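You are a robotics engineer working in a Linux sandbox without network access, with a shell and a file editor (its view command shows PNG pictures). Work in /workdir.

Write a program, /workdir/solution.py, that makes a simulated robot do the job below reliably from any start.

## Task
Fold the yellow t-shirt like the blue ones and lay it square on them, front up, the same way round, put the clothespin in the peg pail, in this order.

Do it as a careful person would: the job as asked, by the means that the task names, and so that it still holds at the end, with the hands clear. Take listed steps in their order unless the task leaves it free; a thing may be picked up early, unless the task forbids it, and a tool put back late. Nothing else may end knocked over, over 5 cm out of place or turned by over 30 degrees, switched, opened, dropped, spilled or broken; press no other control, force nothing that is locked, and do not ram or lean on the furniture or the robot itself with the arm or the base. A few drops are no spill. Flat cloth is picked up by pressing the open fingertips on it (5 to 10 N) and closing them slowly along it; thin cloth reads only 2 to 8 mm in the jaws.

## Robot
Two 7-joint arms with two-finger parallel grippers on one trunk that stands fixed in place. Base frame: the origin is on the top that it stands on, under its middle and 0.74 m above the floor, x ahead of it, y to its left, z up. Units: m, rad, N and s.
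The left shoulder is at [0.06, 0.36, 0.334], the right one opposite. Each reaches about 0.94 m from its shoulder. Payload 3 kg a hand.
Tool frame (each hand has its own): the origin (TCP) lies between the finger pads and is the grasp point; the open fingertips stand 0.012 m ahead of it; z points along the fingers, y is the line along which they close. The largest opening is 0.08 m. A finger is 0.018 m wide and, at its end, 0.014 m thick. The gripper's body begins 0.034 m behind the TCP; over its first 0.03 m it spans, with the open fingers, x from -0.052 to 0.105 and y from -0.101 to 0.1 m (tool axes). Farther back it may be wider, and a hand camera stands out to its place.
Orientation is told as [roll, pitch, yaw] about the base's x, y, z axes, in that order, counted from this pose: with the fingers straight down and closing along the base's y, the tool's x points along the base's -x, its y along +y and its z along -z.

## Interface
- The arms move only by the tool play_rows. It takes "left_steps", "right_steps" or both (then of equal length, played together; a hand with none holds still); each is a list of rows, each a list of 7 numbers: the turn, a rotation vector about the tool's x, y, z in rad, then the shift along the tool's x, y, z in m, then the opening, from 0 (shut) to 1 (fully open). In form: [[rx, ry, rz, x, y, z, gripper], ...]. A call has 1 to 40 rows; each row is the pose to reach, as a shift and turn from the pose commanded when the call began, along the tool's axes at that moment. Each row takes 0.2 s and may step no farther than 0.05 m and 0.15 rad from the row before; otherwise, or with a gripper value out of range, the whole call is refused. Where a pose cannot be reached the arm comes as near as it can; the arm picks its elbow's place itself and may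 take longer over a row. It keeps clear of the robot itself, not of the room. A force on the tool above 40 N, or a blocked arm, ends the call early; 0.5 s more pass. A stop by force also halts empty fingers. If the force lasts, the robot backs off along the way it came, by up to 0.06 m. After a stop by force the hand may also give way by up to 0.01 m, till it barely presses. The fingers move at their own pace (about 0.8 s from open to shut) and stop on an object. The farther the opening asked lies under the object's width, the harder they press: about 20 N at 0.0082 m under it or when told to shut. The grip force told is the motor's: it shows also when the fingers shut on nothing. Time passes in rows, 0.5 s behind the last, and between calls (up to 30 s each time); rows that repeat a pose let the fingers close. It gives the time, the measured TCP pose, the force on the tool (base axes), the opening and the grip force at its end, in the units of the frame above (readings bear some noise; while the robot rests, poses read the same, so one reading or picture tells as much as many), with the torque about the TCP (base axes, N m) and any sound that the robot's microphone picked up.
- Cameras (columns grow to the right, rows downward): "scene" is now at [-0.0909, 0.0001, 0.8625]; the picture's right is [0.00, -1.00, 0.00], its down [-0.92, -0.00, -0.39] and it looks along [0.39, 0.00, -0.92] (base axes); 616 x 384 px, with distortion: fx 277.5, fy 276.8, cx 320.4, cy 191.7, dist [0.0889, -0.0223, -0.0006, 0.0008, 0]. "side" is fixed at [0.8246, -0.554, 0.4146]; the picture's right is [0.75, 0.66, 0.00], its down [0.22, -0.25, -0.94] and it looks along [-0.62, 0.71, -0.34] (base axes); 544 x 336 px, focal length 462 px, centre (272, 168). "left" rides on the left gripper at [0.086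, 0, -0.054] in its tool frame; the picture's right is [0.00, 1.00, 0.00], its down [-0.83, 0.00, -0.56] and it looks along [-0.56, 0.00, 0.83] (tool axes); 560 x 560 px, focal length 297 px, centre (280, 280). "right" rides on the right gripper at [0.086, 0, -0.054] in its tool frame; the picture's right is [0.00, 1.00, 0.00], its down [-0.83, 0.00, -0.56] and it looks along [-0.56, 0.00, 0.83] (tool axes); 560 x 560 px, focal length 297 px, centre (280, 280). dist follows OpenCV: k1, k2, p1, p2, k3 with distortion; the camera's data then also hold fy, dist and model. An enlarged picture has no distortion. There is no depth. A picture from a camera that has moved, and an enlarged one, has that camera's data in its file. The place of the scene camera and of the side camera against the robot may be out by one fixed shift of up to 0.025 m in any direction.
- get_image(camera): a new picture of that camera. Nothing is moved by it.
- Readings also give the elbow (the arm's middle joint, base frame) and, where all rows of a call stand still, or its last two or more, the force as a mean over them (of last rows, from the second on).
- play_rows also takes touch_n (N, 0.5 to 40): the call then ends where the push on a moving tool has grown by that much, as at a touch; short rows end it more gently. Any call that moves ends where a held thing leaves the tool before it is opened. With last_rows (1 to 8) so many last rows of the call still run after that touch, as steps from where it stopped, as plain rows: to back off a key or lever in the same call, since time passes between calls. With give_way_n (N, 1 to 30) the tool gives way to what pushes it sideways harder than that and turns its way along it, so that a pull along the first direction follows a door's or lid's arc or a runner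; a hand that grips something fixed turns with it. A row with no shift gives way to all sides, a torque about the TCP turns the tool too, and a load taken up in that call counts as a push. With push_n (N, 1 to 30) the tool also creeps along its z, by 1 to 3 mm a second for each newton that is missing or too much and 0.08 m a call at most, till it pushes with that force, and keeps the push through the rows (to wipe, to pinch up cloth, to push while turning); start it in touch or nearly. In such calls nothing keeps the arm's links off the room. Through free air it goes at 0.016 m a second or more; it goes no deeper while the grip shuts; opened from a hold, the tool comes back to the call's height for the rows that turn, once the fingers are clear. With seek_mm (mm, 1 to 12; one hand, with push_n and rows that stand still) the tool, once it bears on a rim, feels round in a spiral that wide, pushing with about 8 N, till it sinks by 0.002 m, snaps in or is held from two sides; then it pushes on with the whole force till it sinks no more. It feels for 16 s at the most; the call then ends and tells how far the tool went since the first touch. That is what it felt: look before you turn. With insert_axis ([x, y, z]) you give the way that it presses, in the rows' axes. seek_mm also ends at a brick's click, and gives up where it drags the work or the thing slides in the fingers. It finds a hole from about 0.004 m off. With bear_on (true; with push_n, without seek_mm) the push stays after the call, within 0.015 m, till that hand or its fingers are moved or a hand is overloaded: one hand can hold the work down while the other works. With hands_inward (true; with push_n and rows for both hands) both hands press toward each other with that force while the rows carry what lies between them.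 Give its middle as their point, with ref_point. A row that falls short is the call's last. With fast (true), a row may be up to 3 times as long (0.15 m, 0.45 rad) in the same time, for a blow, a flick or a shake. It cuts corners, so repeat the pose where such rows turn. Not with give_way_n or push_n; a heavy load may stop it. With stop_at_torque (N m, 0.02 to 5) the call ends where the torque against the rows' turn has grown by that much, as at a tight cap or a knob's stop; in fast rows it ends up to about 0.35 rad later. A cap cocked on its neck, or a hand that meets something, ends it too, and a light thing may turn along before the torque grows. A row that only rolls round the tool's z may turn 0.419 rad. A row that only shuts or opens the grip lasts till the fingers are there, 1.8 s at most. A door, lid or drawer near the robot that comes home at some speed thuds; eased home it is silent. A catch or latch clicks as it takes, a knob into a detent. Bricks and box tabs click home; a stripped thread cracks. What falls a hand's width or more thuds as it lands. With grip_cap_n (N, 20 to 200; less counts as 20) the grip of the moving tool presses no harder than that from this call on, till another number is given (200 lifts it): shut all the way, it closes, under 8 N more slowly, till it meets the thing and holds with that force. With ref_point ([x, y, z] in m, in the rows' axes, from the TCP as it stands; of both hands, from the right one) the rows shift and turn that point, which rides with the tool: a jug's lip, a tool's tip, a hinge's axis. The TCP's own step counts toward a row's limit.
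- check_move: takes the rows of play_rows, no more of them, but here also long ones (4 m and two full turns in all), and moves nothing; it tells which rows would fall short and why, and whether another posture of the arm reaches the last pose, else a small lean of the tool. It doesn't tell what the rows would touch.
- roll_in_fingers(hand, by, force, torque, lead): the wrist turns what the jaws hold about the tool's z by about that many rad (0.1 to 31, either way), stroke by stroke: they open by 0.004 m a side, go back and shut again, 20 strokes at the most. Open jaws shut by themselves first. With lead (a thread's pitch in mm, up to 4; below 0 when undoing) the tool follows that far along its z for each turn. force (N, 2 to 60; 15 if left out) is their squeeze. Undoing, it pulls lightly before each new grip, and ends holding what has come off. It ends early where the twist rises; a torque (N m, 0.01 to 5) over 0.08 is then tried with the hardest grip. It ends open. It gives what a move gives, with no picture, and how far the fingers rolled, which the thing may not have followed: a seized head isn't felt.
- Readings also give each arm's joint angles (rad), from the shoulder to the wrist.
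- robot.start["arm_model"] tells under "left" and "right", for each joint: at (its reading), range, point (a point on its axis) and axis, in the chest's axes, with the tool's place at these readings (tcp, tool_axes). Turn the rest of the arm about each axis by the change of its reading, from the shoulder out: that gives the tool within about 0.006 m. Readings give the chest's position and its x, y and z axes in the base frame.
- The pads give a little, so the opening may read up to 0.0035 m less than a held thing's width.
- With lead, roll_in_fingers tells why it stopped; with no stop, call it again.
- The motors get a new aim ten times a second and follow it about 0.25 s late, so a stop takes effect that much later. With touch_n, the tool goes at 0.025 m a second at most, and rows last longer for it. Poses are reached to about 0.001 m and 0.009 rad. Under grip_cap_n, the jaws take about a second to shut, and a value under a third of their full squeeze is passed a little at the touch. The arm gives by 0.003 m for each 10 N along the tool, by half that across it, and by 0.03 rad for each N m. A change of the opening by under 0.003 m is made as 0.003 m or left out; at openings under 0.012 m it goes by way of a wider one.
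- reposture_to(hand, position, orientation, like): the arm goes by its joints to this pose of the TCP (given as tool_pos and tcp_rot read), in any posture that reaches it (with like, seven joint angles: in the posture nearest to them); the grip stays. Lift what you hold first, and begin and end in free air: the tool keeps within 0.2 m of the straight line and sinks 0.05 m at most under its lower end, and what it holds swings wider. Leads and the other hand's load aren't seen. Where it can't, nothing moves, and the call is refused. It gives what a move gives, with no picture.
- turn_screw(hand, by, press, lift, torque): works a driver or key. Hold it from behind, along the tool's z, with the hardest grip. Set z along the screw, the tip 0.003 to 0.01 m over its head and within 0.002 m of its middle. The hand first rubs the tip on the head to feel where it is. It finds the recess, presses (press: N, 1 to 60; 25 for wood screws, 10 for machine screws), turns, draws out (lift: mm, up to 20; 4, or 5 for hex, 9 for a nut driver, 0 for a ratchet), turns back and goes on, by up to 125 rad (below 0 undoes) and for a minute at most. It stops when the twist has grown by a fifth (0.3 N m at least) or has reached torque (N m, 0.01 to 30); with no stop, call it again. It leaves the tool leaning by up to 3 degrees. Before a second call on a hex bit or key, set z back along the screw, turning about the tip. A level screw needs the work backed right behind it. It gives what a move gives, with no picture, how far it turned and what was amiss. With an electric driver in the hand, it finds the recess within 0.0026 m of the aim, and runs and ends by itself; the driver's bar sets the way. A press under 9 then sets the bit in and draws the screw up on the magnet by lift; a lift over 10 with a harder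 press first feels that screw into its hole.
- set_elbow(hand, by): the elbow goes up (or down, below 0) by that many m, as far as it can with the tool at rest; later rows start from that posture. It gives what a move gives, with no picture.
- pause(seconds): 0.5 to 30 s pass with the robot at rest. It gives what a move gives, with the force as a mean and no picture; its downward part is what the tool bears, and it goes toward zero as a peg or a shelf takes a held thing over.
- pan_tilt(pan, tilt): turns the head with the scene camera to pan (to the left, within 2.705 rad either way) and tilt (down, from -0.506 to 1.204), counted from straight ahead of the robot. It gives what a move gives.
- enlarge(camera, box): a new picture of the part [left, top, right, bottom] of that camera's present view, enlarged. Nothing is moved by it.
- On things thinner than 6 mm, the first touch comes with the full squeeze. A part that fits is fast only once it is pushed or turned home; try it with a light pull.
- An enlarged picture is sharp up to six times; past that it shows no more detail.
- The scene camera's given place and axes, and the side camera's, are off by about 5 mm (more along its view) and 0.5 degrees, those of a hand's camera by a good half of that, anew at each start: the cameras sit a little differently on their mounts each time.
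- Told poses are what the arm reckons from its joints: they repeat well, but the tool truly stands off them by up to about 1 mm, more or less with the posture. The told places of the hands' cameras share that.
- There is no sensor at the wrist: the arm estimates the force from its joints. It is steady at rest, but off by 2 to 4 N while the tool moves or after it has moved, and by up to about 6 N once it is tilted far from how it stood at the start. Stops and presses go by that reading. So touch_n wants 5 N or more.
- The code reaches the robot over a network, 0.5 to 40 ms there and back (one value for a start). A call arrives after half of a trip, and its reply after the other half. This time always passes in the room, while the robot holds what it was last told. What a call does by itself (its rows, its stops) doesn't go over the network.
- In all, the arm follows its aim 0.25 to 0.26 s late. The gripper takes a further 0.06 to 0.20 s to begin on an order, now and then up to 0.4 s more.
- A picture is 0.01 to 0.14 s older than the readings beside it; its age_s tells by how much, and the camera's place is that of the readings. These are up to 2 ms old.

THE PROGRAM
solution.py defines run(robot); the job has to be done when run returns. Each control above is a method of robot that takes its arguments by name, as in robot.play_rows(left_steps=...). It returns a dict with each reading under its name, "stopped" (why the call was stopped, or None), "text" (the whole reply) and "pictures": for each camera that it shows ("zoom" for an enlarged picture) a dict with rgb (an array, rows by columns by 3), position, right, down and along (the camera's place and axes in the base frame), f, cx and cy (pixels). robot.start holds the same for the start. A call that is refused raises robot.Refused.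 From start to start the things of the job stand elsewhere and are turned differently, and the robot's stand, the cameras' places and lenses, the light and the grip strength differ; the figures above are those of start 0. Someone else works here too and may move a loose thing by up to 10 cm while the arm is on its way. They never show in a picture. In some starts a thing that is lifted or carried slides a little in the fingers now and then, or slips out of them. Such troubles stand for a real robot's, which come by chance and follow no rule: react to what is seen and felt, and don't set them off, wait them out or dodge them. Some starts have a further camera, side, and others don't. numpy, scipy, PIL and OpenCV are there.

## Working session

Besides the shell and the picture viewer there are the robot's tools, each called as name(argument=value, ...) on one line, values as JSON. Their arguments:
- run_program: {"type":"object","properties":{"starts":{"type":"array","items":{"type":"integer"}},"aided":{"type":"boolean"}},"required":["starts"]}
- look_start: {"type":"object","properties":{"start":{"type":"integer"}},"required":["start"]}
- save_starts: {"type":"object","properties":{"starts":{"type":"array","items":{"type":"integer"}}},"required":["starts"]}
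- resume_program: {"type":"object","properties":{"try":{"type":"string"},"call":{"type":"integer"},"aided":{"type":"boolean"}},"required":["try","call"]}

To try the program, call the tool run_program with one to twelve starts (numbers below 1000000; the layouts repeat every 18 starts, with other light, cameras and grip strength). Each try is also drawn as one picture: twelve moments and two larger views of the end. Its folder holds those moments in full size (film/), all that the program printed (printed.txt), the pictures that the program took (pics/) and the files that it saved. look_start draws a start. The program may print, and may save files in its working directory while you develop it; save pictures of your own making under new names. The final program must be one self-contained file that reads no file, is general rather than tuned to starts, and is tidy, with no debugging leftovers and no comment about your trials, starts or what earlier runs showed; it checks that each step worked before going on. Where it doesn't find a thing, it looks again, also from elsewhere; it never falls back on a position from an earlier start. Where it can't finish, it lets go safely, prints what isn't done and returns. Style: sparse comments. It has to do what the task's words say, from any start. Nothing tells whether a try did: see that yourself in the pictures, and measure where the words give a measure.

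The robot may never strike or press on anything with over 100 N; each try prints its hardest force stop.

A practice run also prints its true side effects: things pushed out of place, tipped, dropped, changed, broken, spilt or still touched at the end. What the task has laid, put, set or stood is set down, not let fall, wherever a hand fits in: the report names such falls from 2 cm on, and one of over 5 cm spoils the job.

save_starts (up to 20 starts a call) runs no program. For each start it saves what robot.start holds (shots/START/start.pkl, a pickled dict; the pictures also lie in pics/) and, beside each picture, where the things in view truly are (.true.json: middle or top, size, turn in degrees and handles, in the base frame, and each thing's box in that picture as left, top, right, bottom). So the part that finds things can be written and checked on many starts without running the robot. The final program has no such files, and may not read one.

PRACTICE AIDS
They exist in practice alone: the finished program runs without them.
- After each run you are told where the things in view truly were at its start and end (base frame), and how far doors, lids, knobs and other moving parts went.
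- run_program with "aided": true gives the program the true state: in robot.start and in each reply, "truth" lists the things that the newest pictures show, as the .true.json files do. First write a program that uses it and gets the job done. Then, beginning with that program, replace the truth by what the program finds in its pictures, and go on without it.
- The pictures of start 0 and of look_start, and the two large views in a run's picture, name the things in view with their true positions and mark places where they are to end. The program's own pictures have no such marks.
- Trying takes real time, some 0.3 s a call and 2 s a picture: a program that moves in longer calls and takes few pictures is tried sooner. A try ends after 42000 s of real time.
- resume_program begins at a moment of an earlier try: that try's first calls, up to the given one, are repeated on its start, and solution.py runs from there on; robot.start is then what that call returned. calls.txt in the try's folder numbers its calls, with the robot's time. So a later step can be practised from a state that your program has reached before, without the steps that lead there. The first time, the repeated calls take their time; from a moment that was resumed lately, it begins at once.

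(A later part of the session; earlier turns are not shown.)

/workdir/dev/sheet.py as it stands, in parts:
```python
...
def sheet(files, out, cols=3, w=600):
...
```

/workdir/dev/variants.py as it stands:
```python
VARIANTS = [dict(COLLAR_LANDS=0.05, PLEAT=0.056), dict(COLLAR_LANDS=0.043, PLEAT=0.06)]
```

View /workdir/pics/sheet.png

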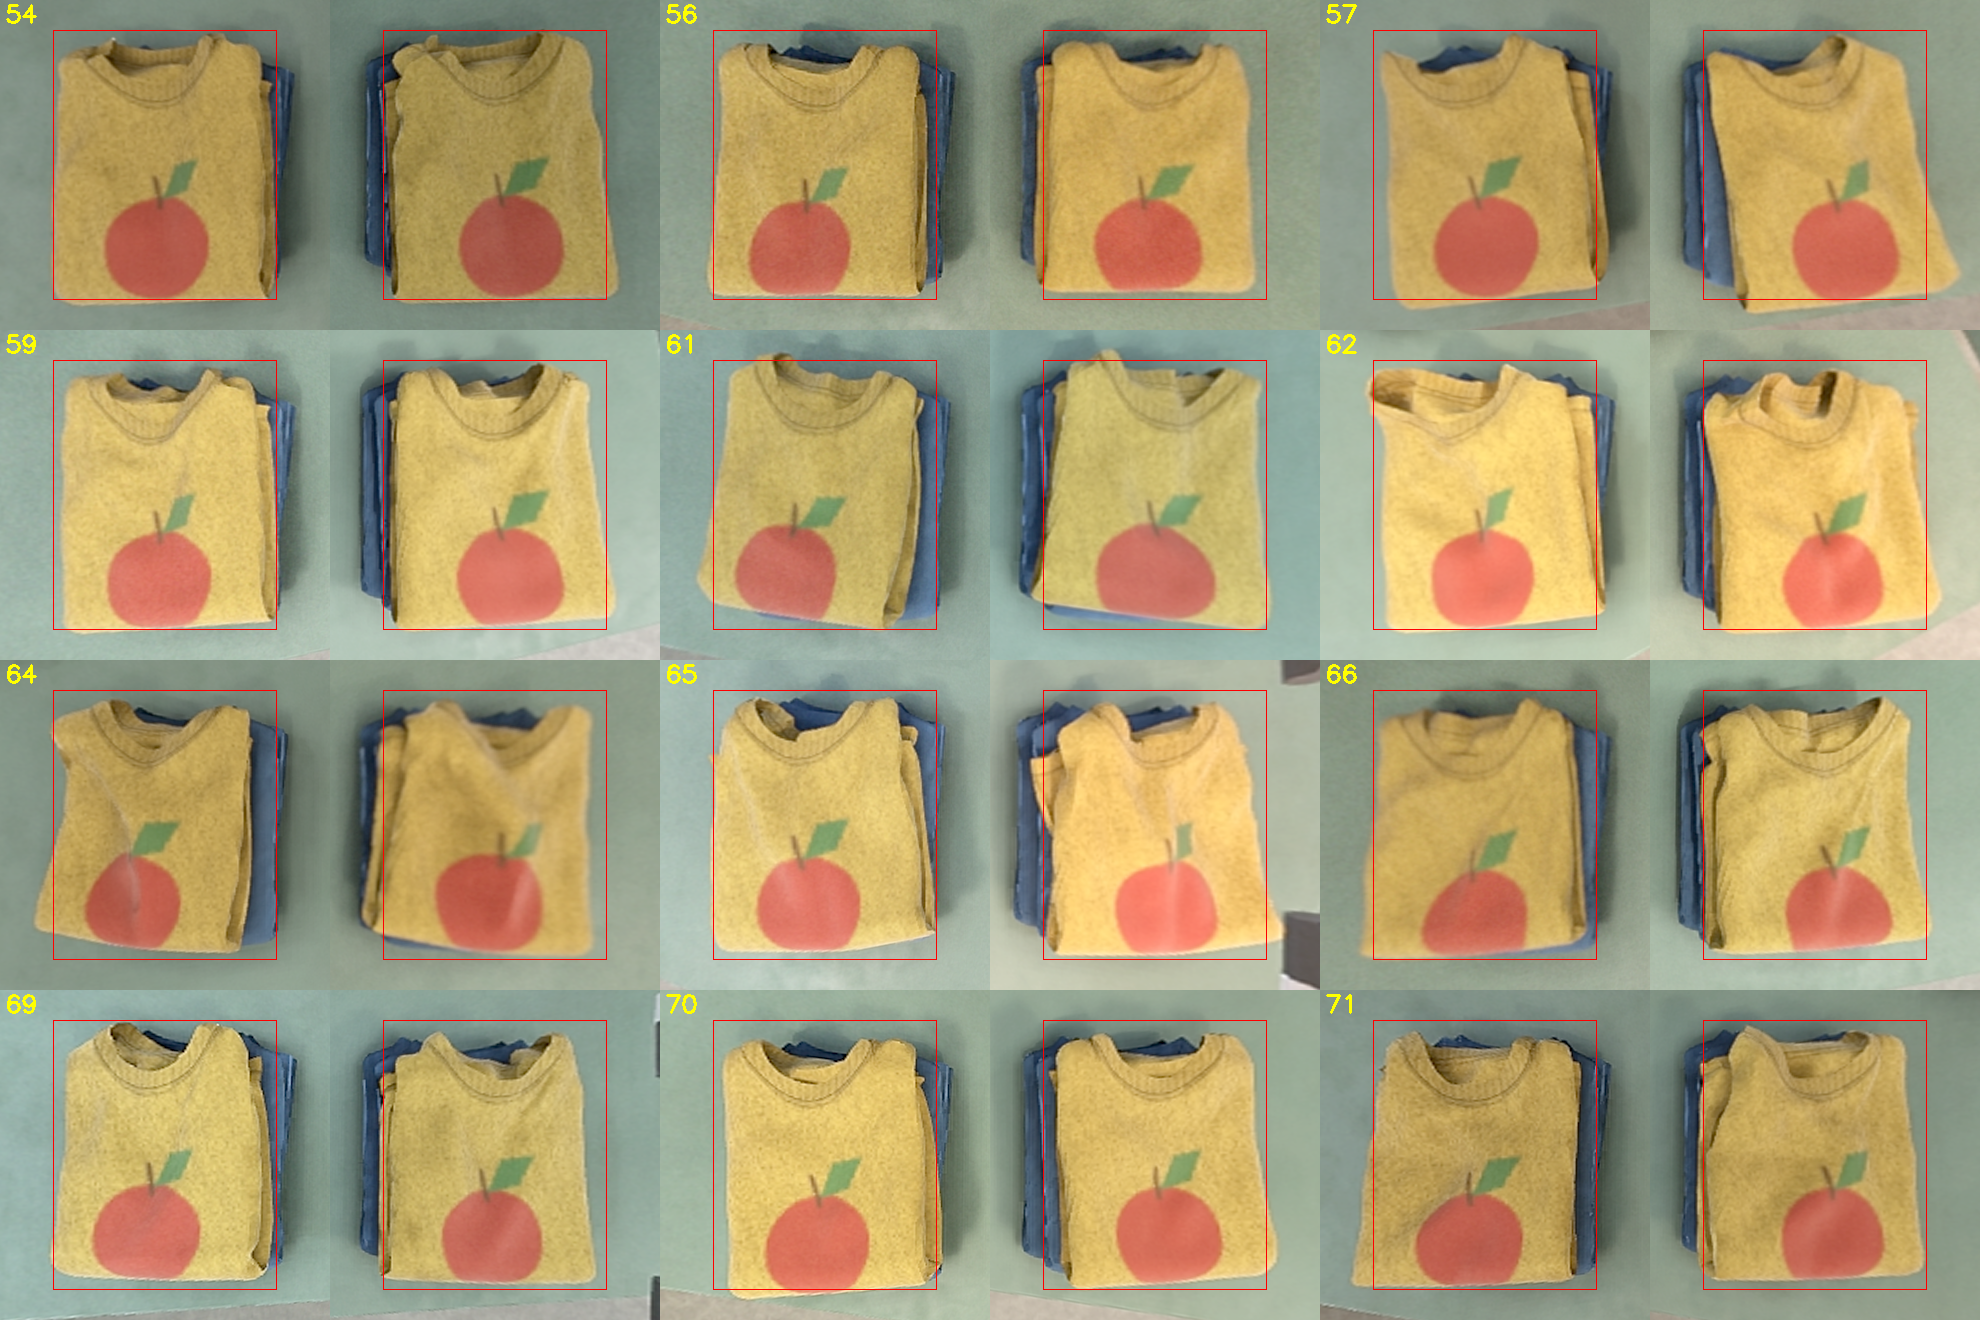

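```bash
cd /workdir; python - <<'E'
import glob,re
rows=[]
for f in sorted(glob.glob('runs/0[23][0-9]_start*/log.txt')):
    L=open(f).read()
    m=re.findall(r'## laid length=(\S+) width=(\S+) off=(\[.*?\]) turn=(\S+)',L)
    if not m or f[5:8]<'023': continue
    s=int(f.split('start')[1].split('/')[0])
    lay=re.findall(r'## lay first=(\(.*?\))',L); pl=re.findall(r'## plan3 stance=(\(.*?\)) tilt=(\S+)',L); p=re.findall(r'## plan .*angle=(\S+) side=(\S+) order=(\S+)',L)
    b=re.findall(r'-- show \d+ bundle frame (\[.*?\]) (\S+)',L); pile=re.findall(r'-- show \d+ laid frame (\[.*?\]) (\S+)',L)
    rows.append((s%18,f[5:8],s,m[-1][2],float(m[-1][3]),lay[-1] if lay else '',pl[-1] if pl else '',p[-1][1:],b[-1][1],pile[-1][1]))
for r in sorted(rows): print(*r)
E
```

```text
0 023 0 [0.02, 0.005] 8.794 (0, 0, 0) ('(0.07, 0.28)', '-0.400') ('1', '-1') 331.0 355.4
0 024 0 [-0.003, 0.001] 2.022 (0, 0, 0) ('(0.07, 0.28)', '-0.400') ('1', '-1') 332.4 356.0
0 024 18 [0.0, -0.0] 1.363 (0, 0, 0) ('(0.07, 0.28)', '-0.400') ('1', '-1') 323.2 355.4
0 026 36 [0.002, -0.0] -0.341 (0, 0, 0) ('(0.07, 0.28)', '-0.400') ('1', '-1') 330.9 355.5
0 034 54 [0.002, 0.002] 2.754 (0, 0, 0) ('(0.07, 0.28)', '-0.400') ('1', '-1') 331.7 355.5
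1 023 1 [-0.001, 0.001] 2.069 (0, 0, 0) ('(0.07, 0.28)', '-0.400') ('1', '-1') 329.4 11.1
1 026 37 [0.001, 0.001] 1.172 (0, 0, 0) ('(0.07, 0.28)', '-0.400') ('1', '-1') 330.3 10.8
2 026 38 [-0.005, -0.001] 0.352 (0, 0, 0) ('(0.07, 0.28)', '-0.400') ('-1', '1') 41.1 328.2
2 034 56 [0.003, -0.003] -0.295 (0, 0, 0) ('(0.07, 0.28)', '-0.400') ('-1', '1') 43.4 328.9
3 026 39 [-0.005, 0.002] 2.526 (0, 0, 0) ('(0.07, 0.28)', '-0.400') ('1', '-1') 321.6 350.8
3 034 57 [0.005, 0.01] 7.632 (0, 0, 0) ('(0.07, 0.28)', '-0.400') ('1', '-1') 323.9 350.8
4 026 40 [0.005, -0.005] -2.13 (0, 0, 0) ('(0.07, 0.28)', '-0.400') ('1', '-1') 323.0 8.3
5 023 5 [0.002, 0.001] 1.118 (0, 0, 0) ('(0.07, 0.28)', '-0.400') ('1', '-1') 325.9 345.9
5 024 5 [-0.0, -0.002] 1.703 (0, 0, 0) ('(0.07, 0.28)', '-0.400') ('1', '-1') 323.3 345.8
5 034 59 [-0.0, 0.004] 3.679 (0, 0, 0) ('(0.07, 0.28)', '-0.400') ('1', '-1') 325.2 345.1
6 023 6 [0.007, -0.001] 1.803 (0, 0, 0) ('(0.07, 0.28)', '-0.400') ('1', '-1') 330.4 360.4
7 024 25 [-0.002, 0.002] 2.929 (0.1, 0, 0) ('(0.07, 0.28)', '-0.400') ('-1', '1') 39.3 326.7
7 026 43 [0.003, -0.0] -1.849 (0.1, 0, 0) ('(0.07, 0.28)', '-0.400') ('-1', '1') 40.0 326.7
7 034 61 [-0.005, -0.001] -4.995 (0.1, 0, 0) ('(0.07, 0.28)', '-0.400') ('-1', '1') 41.3 326.6
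8 026 44 [-0.004, -0.001] 1.816 (0, 0, 0) ('(0.07, 0.28)', '-0.400') ('1', '-1') 325.2 331.5
8 034 62 [0.002, 0.007] 5.025 (0, 0, 0) ('(0.07, 0.28)', '-0.400') ('1', '-1') 324.9 331.3
9 023 9 [0.009, -0.002] -1.228 (0, 0, 0) ('(0.07, 0.28)', '-0.400') ('1', '-1') 323.3 9.7
9 026 45 [0.0, 0.007] 4.413 (0, 0, 0) ('(0.07, 0.28)', '-0.400') ('1', '-1') 323.1 9.8
10 034 64 [-0.002, -0.007] -4.874 (0, 0.008, 0) ('(0.07, 0.28)', '-0.400') ('-1', '1') 40.8 299.8
11 034 65 [0.003, 0.0] 4.829 (0.2, 0.008, 0) ('(0.07, 0.28)', '-0.400') ('-1', '1') 41.2 336.8
12 023 12 [0.005, 0.001] 2.872 (0, 0, 0) ('(0.07, 0.28)', '-0.400') ('1', '-1') 323.5 348.4
12 026 48 [-0.001, 0.001] 2.753 (0, 0, 0) ('(0.07, 0.28)', '-0.400') ('1', '-1') 319.3 349.1
12 034 66 [-0.002, -0.001] 3.096 (0, 0, 0) ('(0.07, 0.28)', '-0.400') ('1', '-1') 324.6 348.3
13 026 49 [-0.006, -0.001] -1.033 (0, 0, 0) ('(0.07, 0.28)', '-0.400') ('-1', '1') 39.7 299.4
14 024 14 [0.0, -0.006] -2.324 (0, 0, 0) ('(0.07, 0.28)', '-0.400') ('1', '-1') 326.9 362.3
15 023 15 [0.004, -0.005] -2.963 (0, 0, 0) ('(0.07, 0.28)', '-0.400') ('-1', '1') 40.9 309.7
15 024 15 [-0.001, -0.001] 1.449 (0, 0, 0) ('(0.07, 0.28)', '-0.400') ('-1', '1') 41.0 310.7
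15 024 33 [0.002, 0.003] 3.652 (0, 0, 0) ('(0.07, 0.28)', '-0.400') ('-1', '1') 40.1 311.2
15 034 69 [-0.0, -0.0] 0.635 (0, 0, 0) ('(0.07, 0.28)', '-0.400') ('-1', '1') 39.0 310.3
16 023 16 [0.0, -0.011] -2.631 (0, 0, 0) ('(0.07, 0.28)', '-0.400') ('-1', '1') 39.1 322.6
16 024 16 [0.001, -0.002] -0.422 (0, 0, 0) ('(0.07, 0.28)', '-0.400') ('-1', '1') 38.7 322.7
16 024 34 [-0.003, 0.003] 2.344 (0, 0, 0) ('(0.07, 0.28)', '-0.400') ('-1', '1') 39.3 323.0
16 026 52 [-0.009, -0.001] -4.259 (0, 0, 0) ('(0.07, 0.28)', '-0.400') ('-1', '1') 42.1 323.0
16 034 70 [0.003, 0.005] 4.945 (0, 0, 0) ('(0.07, 0.28)', '-0.400') ('-1', '1') 41.4 322.7
17 023 17 [0.001, -0.001] 2.743 (0, 0, 0) ('(0.07, 0.28)', '-0.400') ('1', '-1') 325.1 9.2
17 024 35 [0.008, -0.006] -3.027 (0, 0, 0) ('(0.07, 0.28)', '-0.400') ('1', '-1') 326.1 9.2
17 026 53 [-0.005, 0.005] 4.89 (0, 0, 0) ('(0.07, 0.28)', '-0.400') ('1', '-1') 324.2 9.1
17 034 71 [0.004, -0.004] -0.187 (0, 0, 0) ('(0.07, 0.28)', '-0.400') ('1', '-1') 326.6 9.3
```

```bash
cd /workdir; ls runs/034_start57/*.png | xargs -n1 basename | tr '\n' ' '; python - <<'E'
import cv2,glob,numpy as np
rows=[]
for s in (57,61,62,56):
    d=f'/workdir/runs/034_start{s}/'
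    ims=[cv2.imread(sorted(glob.glob(d+f'snap_*_{t}.png'))[-1]) for t in ('above_pile','on_pile')]
    print([i.shape for i in ims])
    ims=[np.pad(i,((0,0),(1216-i.shape[1],0),(0,0))) for i in ims]
    rows.append(cv2.resize(np.hstack(ims),None,fx=0.8,fy=0.8,interpolation=cv2.INTER_AREA))
cv2.imwrite('/workdir/pics/sheet.png',np.vstack(rows))
E
```

```text
film.png show_01_shirt.png show_03_turned.png show_05_strip.png show_08_bundle.png show_15_laid.png snap_02_pinched.png snap_04_pinched.png snap_06_pinched.png snap_07_half_over.png snap_09_folded.png snap_10_pinched.png snap_11_peel.png snap_12_above_pile.png snap_13_on_pile.png snap_14_after.png snap_16_done.png snap_17_pin_grasped.png snap_18_over_pail.png [(336, 1216, 3), (336, 1216, 3)]
[(336, 1216, 3), (336, 1216, 3)]
[(336, 1216, 3), (336, 1216, 3)]
[(336, 1216, 3), (336, 1216, 3)]
```

View /workdir/pics/sheet.png

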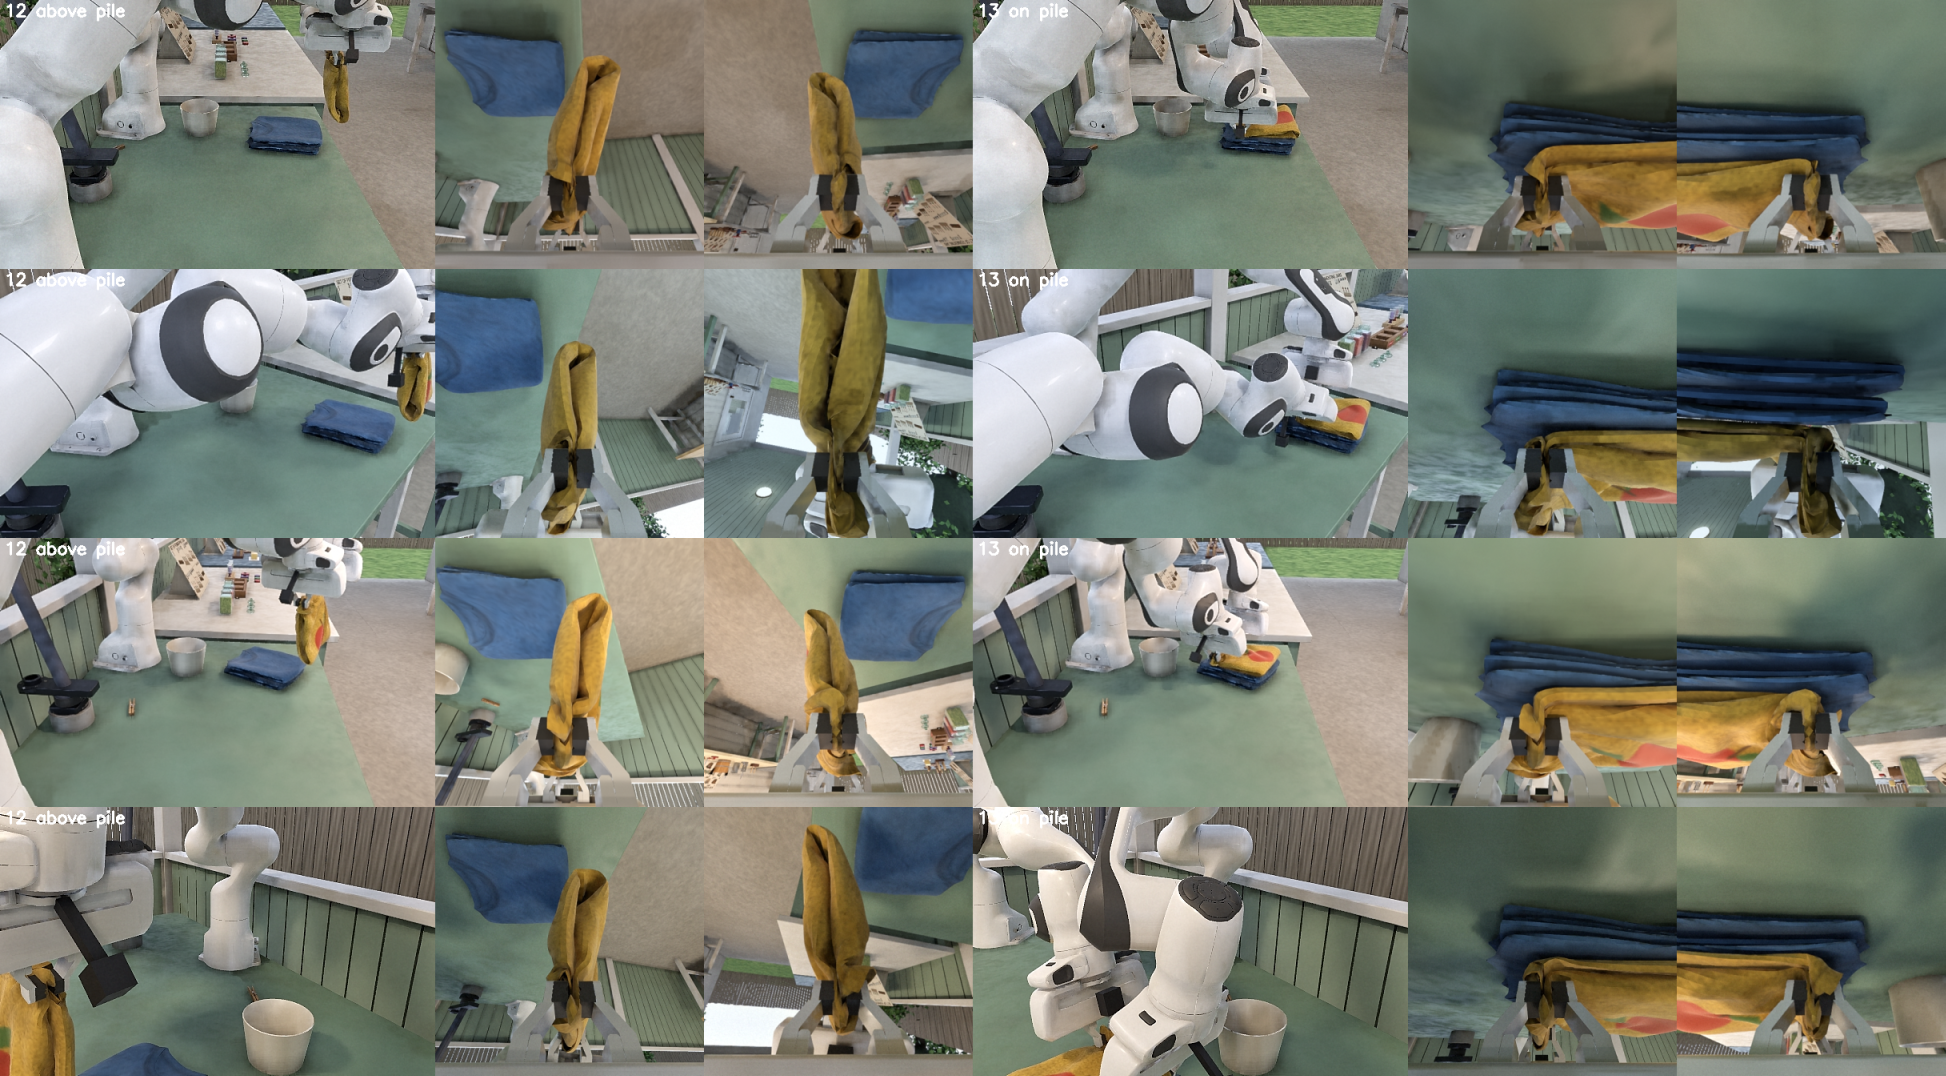

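```bash
cd /workdir/dev; ls; wc -l src/*.py variants.py; cat mk.sh; cat src/a_base.py src/b_see.py
```

```text
ba.py
cam.py
colors.py
dry.py
e1.py
e2.py
e3.py
e4.py
e5.py
e6.py
grips.py
grips2.py
joints.py
lg.sh
lib0.py
mk.sh
mock.py
moved.py
movedtest.py
old
paildbg.py
pailtest.py
pailtest2.py
probe_pail.py
probe_park.py
probe_reach.py
probe_slide.py
sheet.py
src
src_021
src_022
src_023
src_024
src_027
t_chroma.py
t_pile.py
t_plan.py
t_see.py
t_table.py
tiles.py
truebox.py
truebox2.py
variants.py
zoomend.py
   59 src/a_base.py
  242 src/b_see.py
   63 src/c_plan.py
  227 src/d_arms.py
   90 src/d_room.py
  268 src/e_fold.py
  252 src/f_pin.py
   66 src/y_debug.py
   26 src/z_run.py
    1 variants.py
 1294 total
#!/bin/bash
cd /workdir/dev; cat src/[a-x]_*.py src/y_debug.py variants.py ${1:-src/z_run.py} > ../solution.py
"""Folds the yellow t-shirt, lays it on the blue pile, then puts the clothespin in the peg pail."""
import itertools
from contextlib import suppress

import cv2
import numpy as np
from scipy import ndimage
from scipy.spatial.transform import Rotation

HANDS = ("left", "right")
SHOULDER = {"left": np.array([0.06, 0.36, 0.334]), "right": np.array([0.06, -0.36, 0.334])}
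UP = np.array([0.0, 0.0, 1.0])
JAWS = 0.08
TABLE_DEPTH = 0.755
PILE_TOP = 0.042
PAIL_TOP, PAIL_RADIUS = 0.085, 0.06
PIN_LENGTH = 0.072
ONE_LAYER, TWO_LAYERS, PIN_WIDTH = 0.0012, 0.0029, 0.005  # the least that the jaws read on them
HALF = 0.091  # from the shirt's middle to each side fold

CELL = 0.002
GRID = np.stack(np.meshgrid(np.arange(-0.2, 1.0, CELL), np.arange(-0.8, 0.9, CELL), indexing="ij"), -1)
# Each cell's distance from the feet of the arms and of the camera mast.
FROM_ROBOT = np.min([np.linalg.norm(GRID - foot[:2], axis=-1) - radius
                     for foot, radius in ((SHOULDER["left"], 0.085), (SHOULDER["right"], 0.085), ((0, 0), 0.075))], 0)


class Failed(Exception):
    """A step that didn't work; another try may."""


def unit(angle):
    return np.array([np.cos(angle), np.sin(angle)])


def heading(vector):
    return np.arctan2(vector[1], vector[0])


def wrap(angle, middle=0.0):
    return (angle - middle + np.pi) % (2 * np.pi) - np.pi + middle


class Frame:
    """A place on the table: u runs along the angle, w to the left of it."""

    def __init__(self, origin, angle):
        self.origin, self.angle = np.array(origin[:2], float), angle
        self.axes = np.array([unit(angle), unit(angle + np.pi / 2)])

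    def at(self, u, w, z=0.0):
        return np.append(self.origin + np.array([u, w]) @ self.axes, z)

    def local(self, points):
        return (np.asarray(points)[..., :2] - self.origin) @ self.axes.T

    def moved(self, u, w, turn=0.0):
        return Frame(self.at(u, w), self.angle + turn)


# Seeing

def project(camera, points):
    offset = points - np.asarray(camera["position"])
    depth = offset @ camera["along"]
    x, y = (offset @ camera[axis] / np.maximum(depth, 1e-3) for axis in ("right", "down"))
    r2 = x * x + y * y
    valid = (depth > 0.02) & (r2 < 3)
    if camera.get("dist") is not None:
        k1, k2, p1, p2, k3 = camera["dist"]
        k = 1 + r2 * (k1 + r2 * (k2 + r2 * k3))
        x, y = x * k + 2 * p1 * x * y + p2 * (r2 + 2 * x * x), y * k + p1 * (r2 + 2 * y * y) + 2 * p2 * x * y
    pixels = np.stack([camera["cx"] + camera["f"] * x, camera["cy"] + camera.get("fy", camera["f"]) * y], -1)
    return np.where(valid[..., None], pixels - 0.5, -9.0).astype(np.float32)


class View:
    """A picture laid out on the grid as if all of it lay at height z, sorted by colour."""

    def __init__(self, camera, z):
        self.camera = camera
        pixels = project(camera, np.dstack([GRID, np.full(GRID.shape[:2], z)]))
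        picture = cv2.GaussianBlur(camera["rgb"].astype(np.float32), (0, 0), 0.9)
        rows, columns = picture.shape[:2]
        self.past_fingers = pixels[..., 1] < 0.61 * rows
        self.seen = (pixels.min(-1) > 1) & (pixels[..., 0] < columns - 2) & (pixels[..., 1] < rows - 2)
        red, self.light, blue = cv2.split(np.log(cv2.remap(picture, pixels, None, cv2.INTER_LINEAR) + 3))
        green, warm = self.light - (red + blue) / 2, red - blue
        # The table's own colour takes the colour cast out.
        plain = self.seen & (np.abs(green - 0.16) < 0.09) & (np.abs(warm) < 0.3)
        if plain.sum() > 500:
            green, warm = green - np.median(green[plain]) + 0.14, warm - np.median(warm[plain])
        self.yellow = self.seen & (warm > 0.75) & (green > 0.18) & (red > self.light)
        self.red = self.seen & (warm > 0.6) & (green < -0.12)
        self.cloth = self.seen & (warm > 0.5)
        self.blue = self.seen & (warm < -0.25) & (green > -0.06)
        self.table = self.seen & (np.abs(warm) < 0.25) & (green > 0.06) & (green < 0.4)
        self.wood = self.seen & (warm > 0.27) & (green > -0.1) & (green < 0.16)
        self.pale = self.seen & (np.abs(warm - 0.1) < 0.35) & (green < 0.085)


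def blob(mask, weight=None):
    """The connected part of the mask that holds the most weight, with its holes filled."""
    labels, count = ndimage.label(ndimage.binary_opening(mask))
    if not count:
        return np.zeros_like(mask)
    totals = np.bincount(labels.ravel(), (mask if weight is None else weight).ravel())
    return ndimage.binary_fill_holes(labels == 1 + np.argmax(totals[1:]))


def fuse(views, colour):
    """Where the views on average put a colour; cells that a view can't judge don't count."""
    votes, known = np.zeros((2, *GRID.shape[:2]), np.float32)
    for view in views:
        judged = getattr(view, colour) | view.blue | view.table
        votes += cv2.GaussianBlur(getattr(view, colour).astype(np.float32), (0, 0), 2.5)
        known += cv2.GaussianBlur(judged.astype(np.float32), (0, 0), 2.5)
    anywhere = np.any([getattr(view, colour) for view in views], 0)
    return anywhere & (votes > 0.5 * known)


def cloth_in(views):
    return blob(fuse(views, "cloth"), np.any([view.yellow for view in views], 0))


def area(mask):
    return mask.sum() * CELL ** 2


def inset(mask, distance):
    return ndimage.distance_transform_edt(mask) * CELL > distance


def clearance(mask):
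    return (ndimage.distance_transform_edt(~mask) - ndimage.distance_transform_edt(mask)) * CELL


def distance_from(point):
    return np.linalg.norm(GRID - point[:2], axis=-1)


def stray_area(mask, views, colour):
    """How much the views show of the colour well outside the mask, and of the table well inside it."""
    outside, stray = clearance(mask), 0.0
    for view in views:
        wrong = getattr(view, colour) & (outside > 0.014) & (outside < 0.1) | view.table & (outside < -0.014)
        stray += area(ndimage.binary_opening(wrong & view.past_fingers & (distance_from(view.camera["position"]) < 0.25)))
    note("moved?", stray=stray * 1e4)
    return stray


def border(points, axis, sign, low, high):
    """The outermost points to one side, one for each slice from low to high along the other axis."""
    found = []
    for start in np.arange(low, high, 2 * CELL):
        part = points[np.abs(points[:, 1 - axis] - start - CELL) < CELL]
        if len(part):
            found.append(part[np.argmax(sign * part[:, axis])])
    if len(found) < 2:
        raise Failed("the cloth's edge is not where it should be")
    return np.array(found)


def edge(points, axis, sign, low, high):
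    return np.median(border(points, axis, sign, low, high)[:, axis])


def slope(line, axis):
    """A robust slope of a border along the given axis against the other one."""
    half = len(line) // 2
    step = line[half:2 * half] - line[:half]
    return np.median(step[:, axis] / step[:, 1 - axis])


class Shirt:
    """The flat shirt. Its frame lies at the back of the neck, with u toward the hem."""

    def __init__(self, mask):
        points = GRID[mask]
        if area(mask) < 0.08:
            raise Failed("the yellow shirt is not in view")
        middle, sample = points.mean(0), points[::23]

        def symmetry(angle):
            frame = Frame(middle, angle)
            return lookup(mask, frame.origin + frame.local(sample) * [1, -1] @ frame.axes).mean()

        frame = Frame(middle, max(np.radians(np.arange(0, 180, 1.0)), key=symmetry))
        local = frame.local(points)
        if local[np.abs(local[:, 1]) > 0.85 * np.abs(local[:, 1]).max(), 0].mean() > 0:
            frame = frame.moved(0, 0, np.pi)
        for _ in range(2):
            local = frame.local(points)
            hem = edge(local, 0, 1, -0.1, 0.1)
            sides = [border(local, 1, sign, hem - 0.22, hem - 0.02) for sign in (1, -1)]
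            turn = (slope(sides[0], 1) + slope(sides[1], 1) - 2 * slope(border(local, 0, 1, -0.13, 0.13), 0)) / 4
            left, right = (np.median(side[:, 1]) for side in sides)
            frame = frame.moved(edge(local, 0, -1, -0.02, 0.02), (left + right) / 2, turn)
        self.frame, self.points = frame, frame.local(points)
        self.length = edge(self.points, 0, 1, -0.1, 0.1)
        self.half = (left - right) / 2
        self.span = np.abs(self.points[:, 1]).max()


def lookup(image, points):
    index = np.round((points[..., :2] - GRID[0, 0]) / CELL).astype(int)
    return image[np.clip(index[..., 0], 0, image.shape[0] - 1), np.clip(index[..., 1], 0, image.shape[1] - 1)]


class Box:
    """A folded garment: the frame lies in its middle, with u from the collar toward the fold."""

    def __init__(self, mask, angle):
        points = GRID[mask]
        frame = Frame(points.mean(0), angle)
        for _ in range(3):
            local = frame.local(points)
            sides = [border(local, 1, sign, -0.08, 0.08) for sign in (1, -1)]
            far = border(local, 0, 1, -0.065, 0.065)
            left, right = (np.median(side[:, 1]) for side in sides)
            near = np.percentile(border(local, 0, -1, -0.08, 0.08)[:, 0], 25)
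            turn = (slope(sides[0], 1) + slope(sides[1], 1) - slope(far, 0)) / 3
            self.length, self.width = np.median(far[:, 0]) - near, left - right
            frame = frame.moved(near + self.length / 2, (left + right) / 2, turn)
        self.frame, self.mask, self.points = frame, mask, frame.local(points)
        self.corners = np.array([frame.at(u * self.length, w * self.width)[:2] for u in (-0.5, 0.5) for w in (-0.5, 0.5)])


def find_pile(views):
    mask = fuse(views, "blue")
    mask = blob(mask, inset(mask, 0.04))
    if not 0.025 < area(mask) < 0.08:
        raise Failed("the blue pile is not in view")
    _, (a, b), degrees = cv2.minAreaRect(GRID[mask].astype(np.float32))
    box = Box(mask, np.radians(degrees if a > b else degrees + 90))
    # The collar's seams make its end the less even one.
    local, lines = box.frame.local(GRID), np.zeros(2)
    for view in views:
        relief = np.abs(ndimage.gaussian_laplace(view.light, 2.0))
        zones = [inset(view.blue, 0.014) & (np.abs(local[..., 1]) < 0.06) & (np.abs(local[..., 0] - end * 0.07) < 0.03)
                 for end in (-1, 1)]
        if min(zone.sum() for zone in zones) > 300:
            lines += [relief[zone].mean() for zone in zones]
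    note("pile", lines=lines * 100)
    return Box(mask, box.frame.angle + (np.pi if lines[1] > lines[0] else 0))


def find_table(mask, about):
    """A frame on the table's front edge, which is the longest straight border ahead; u points away from the wall."""
    rim, bins = GRID[mask & ~inset(mask, 1.5 * CELL)], np.arange(0.25, 1.0, 0.006)
    angles = about + np.radians(np.arange(-45, 45, 0.5))
    counts = np.array([np.histogram(rim @ unit(angle), bins)[0] for angle in angles])
    turn, index = np.unravel_index(np.argmax(counts), counts.shape)
    return Frame((bins[index] + 0.003) * unit(angles[turn]), angles[turn])


def disc_mean(mask, inner, outer):
    span = np.arange(-int(outer / CELL), int(outer / CELL) + 1) * CELL
    radius = np.hypot(*np.meshgrid(span, span))
    kernel = ((radius >= inner) & (radius <= outer)).astype(np.float32)
    return cv2.filter2D(mask.astype(np.float32), -1, kernel / kernel.sum())


def find_pail(cameras, allowed):
    """A pale ring of the rim's size with table around it, where no picture shows anything else."""
    score, elsewise = np.zeros((2, *GRID.shape[:2]), np.float32)
    for view in (View(camera, PAIL_TOP) for camera in cameras):
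        known = (view.table | view.yellow | view.blue) & ~view.pale
        inside = disc_mean(view.pale, PAIL_RADIUS - 0.012, PAIL_RADIUS - 0.002) - 2 * disc_mean(known & view.table, 0, PAIL_RADIUS - 0.002)
        around = disc_mean(known, PAIL_RADIUS + 0.002, PAIL_RADIUS + 0.012)
        score += (inside > 0.4) * (around > 0.35) * np.maximum(inside + around - 1, 0) ** 2 / view.camera["position"][2]
        elsewise = np.maximum(elsewise, disc_mean(known, 0, 0.025))
    score *= allowed & (elsewise < 0.6) & (FROM_ROBOT > 0.04)
    best = np.unravel_index(np.argmax(score), score.shape)
    note("pail", at=GRID[best], score=float(score[best]))
    return GRID[best] if score[best] > 0.15 else None


def pin_in_pail(camera, pail):
    return area(View(camera, 0.01).cloth & (distance_from(pail) < 0.045)) > 0.00015


def find_pins(camera, allowed):
    """Wooden things of the clothespin's size with table around them: how ill each fits, and a frame along it."""
    view = View(camera, 0.007)
    labels, count = ndimage.label(ndimage.binary_closing(view.wood | view.cloth, iterations=2))
    sizes, found = np.bincount(labels.ravel(), minlength=count + 1) * CELL ** 2, []
    for label in np.flatnonzero((sizes > 0.0004) & (sizes < 0.002)):
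        mask = labels == label
        middle, sides, degrees = cv2.minAreaRect(GRID[mask].astype(np.float32))
        ring = ndimage.binary_dilation(mask, iterations=7) & ~ndimage.binary_dilation(mask, iterations=3)
        misfit = abs(max(sides) - PIN_LENGTH) / 0.016 + max(0.0, min(sides) - 0.016) / 0.014
        hemmed = 1 - view.table[ring].mean()
        note("pin?", at=np.array(middle), sides=np.array(sides), ring=1 - hemmed, allowed=allowed[mask].mean())
        if misfit < 1.2 and hemmed < 0.45 and allowed[mask].all():
            found.append((misfit + 3 * hemmed, Frame(middle, np.radians(degrees if sides[0] > sides[1] else degrees + 90))))
    return found


def best_of(rated):
    return min(rated, key=lambda one: one[0], default=(np.inf, None))
```

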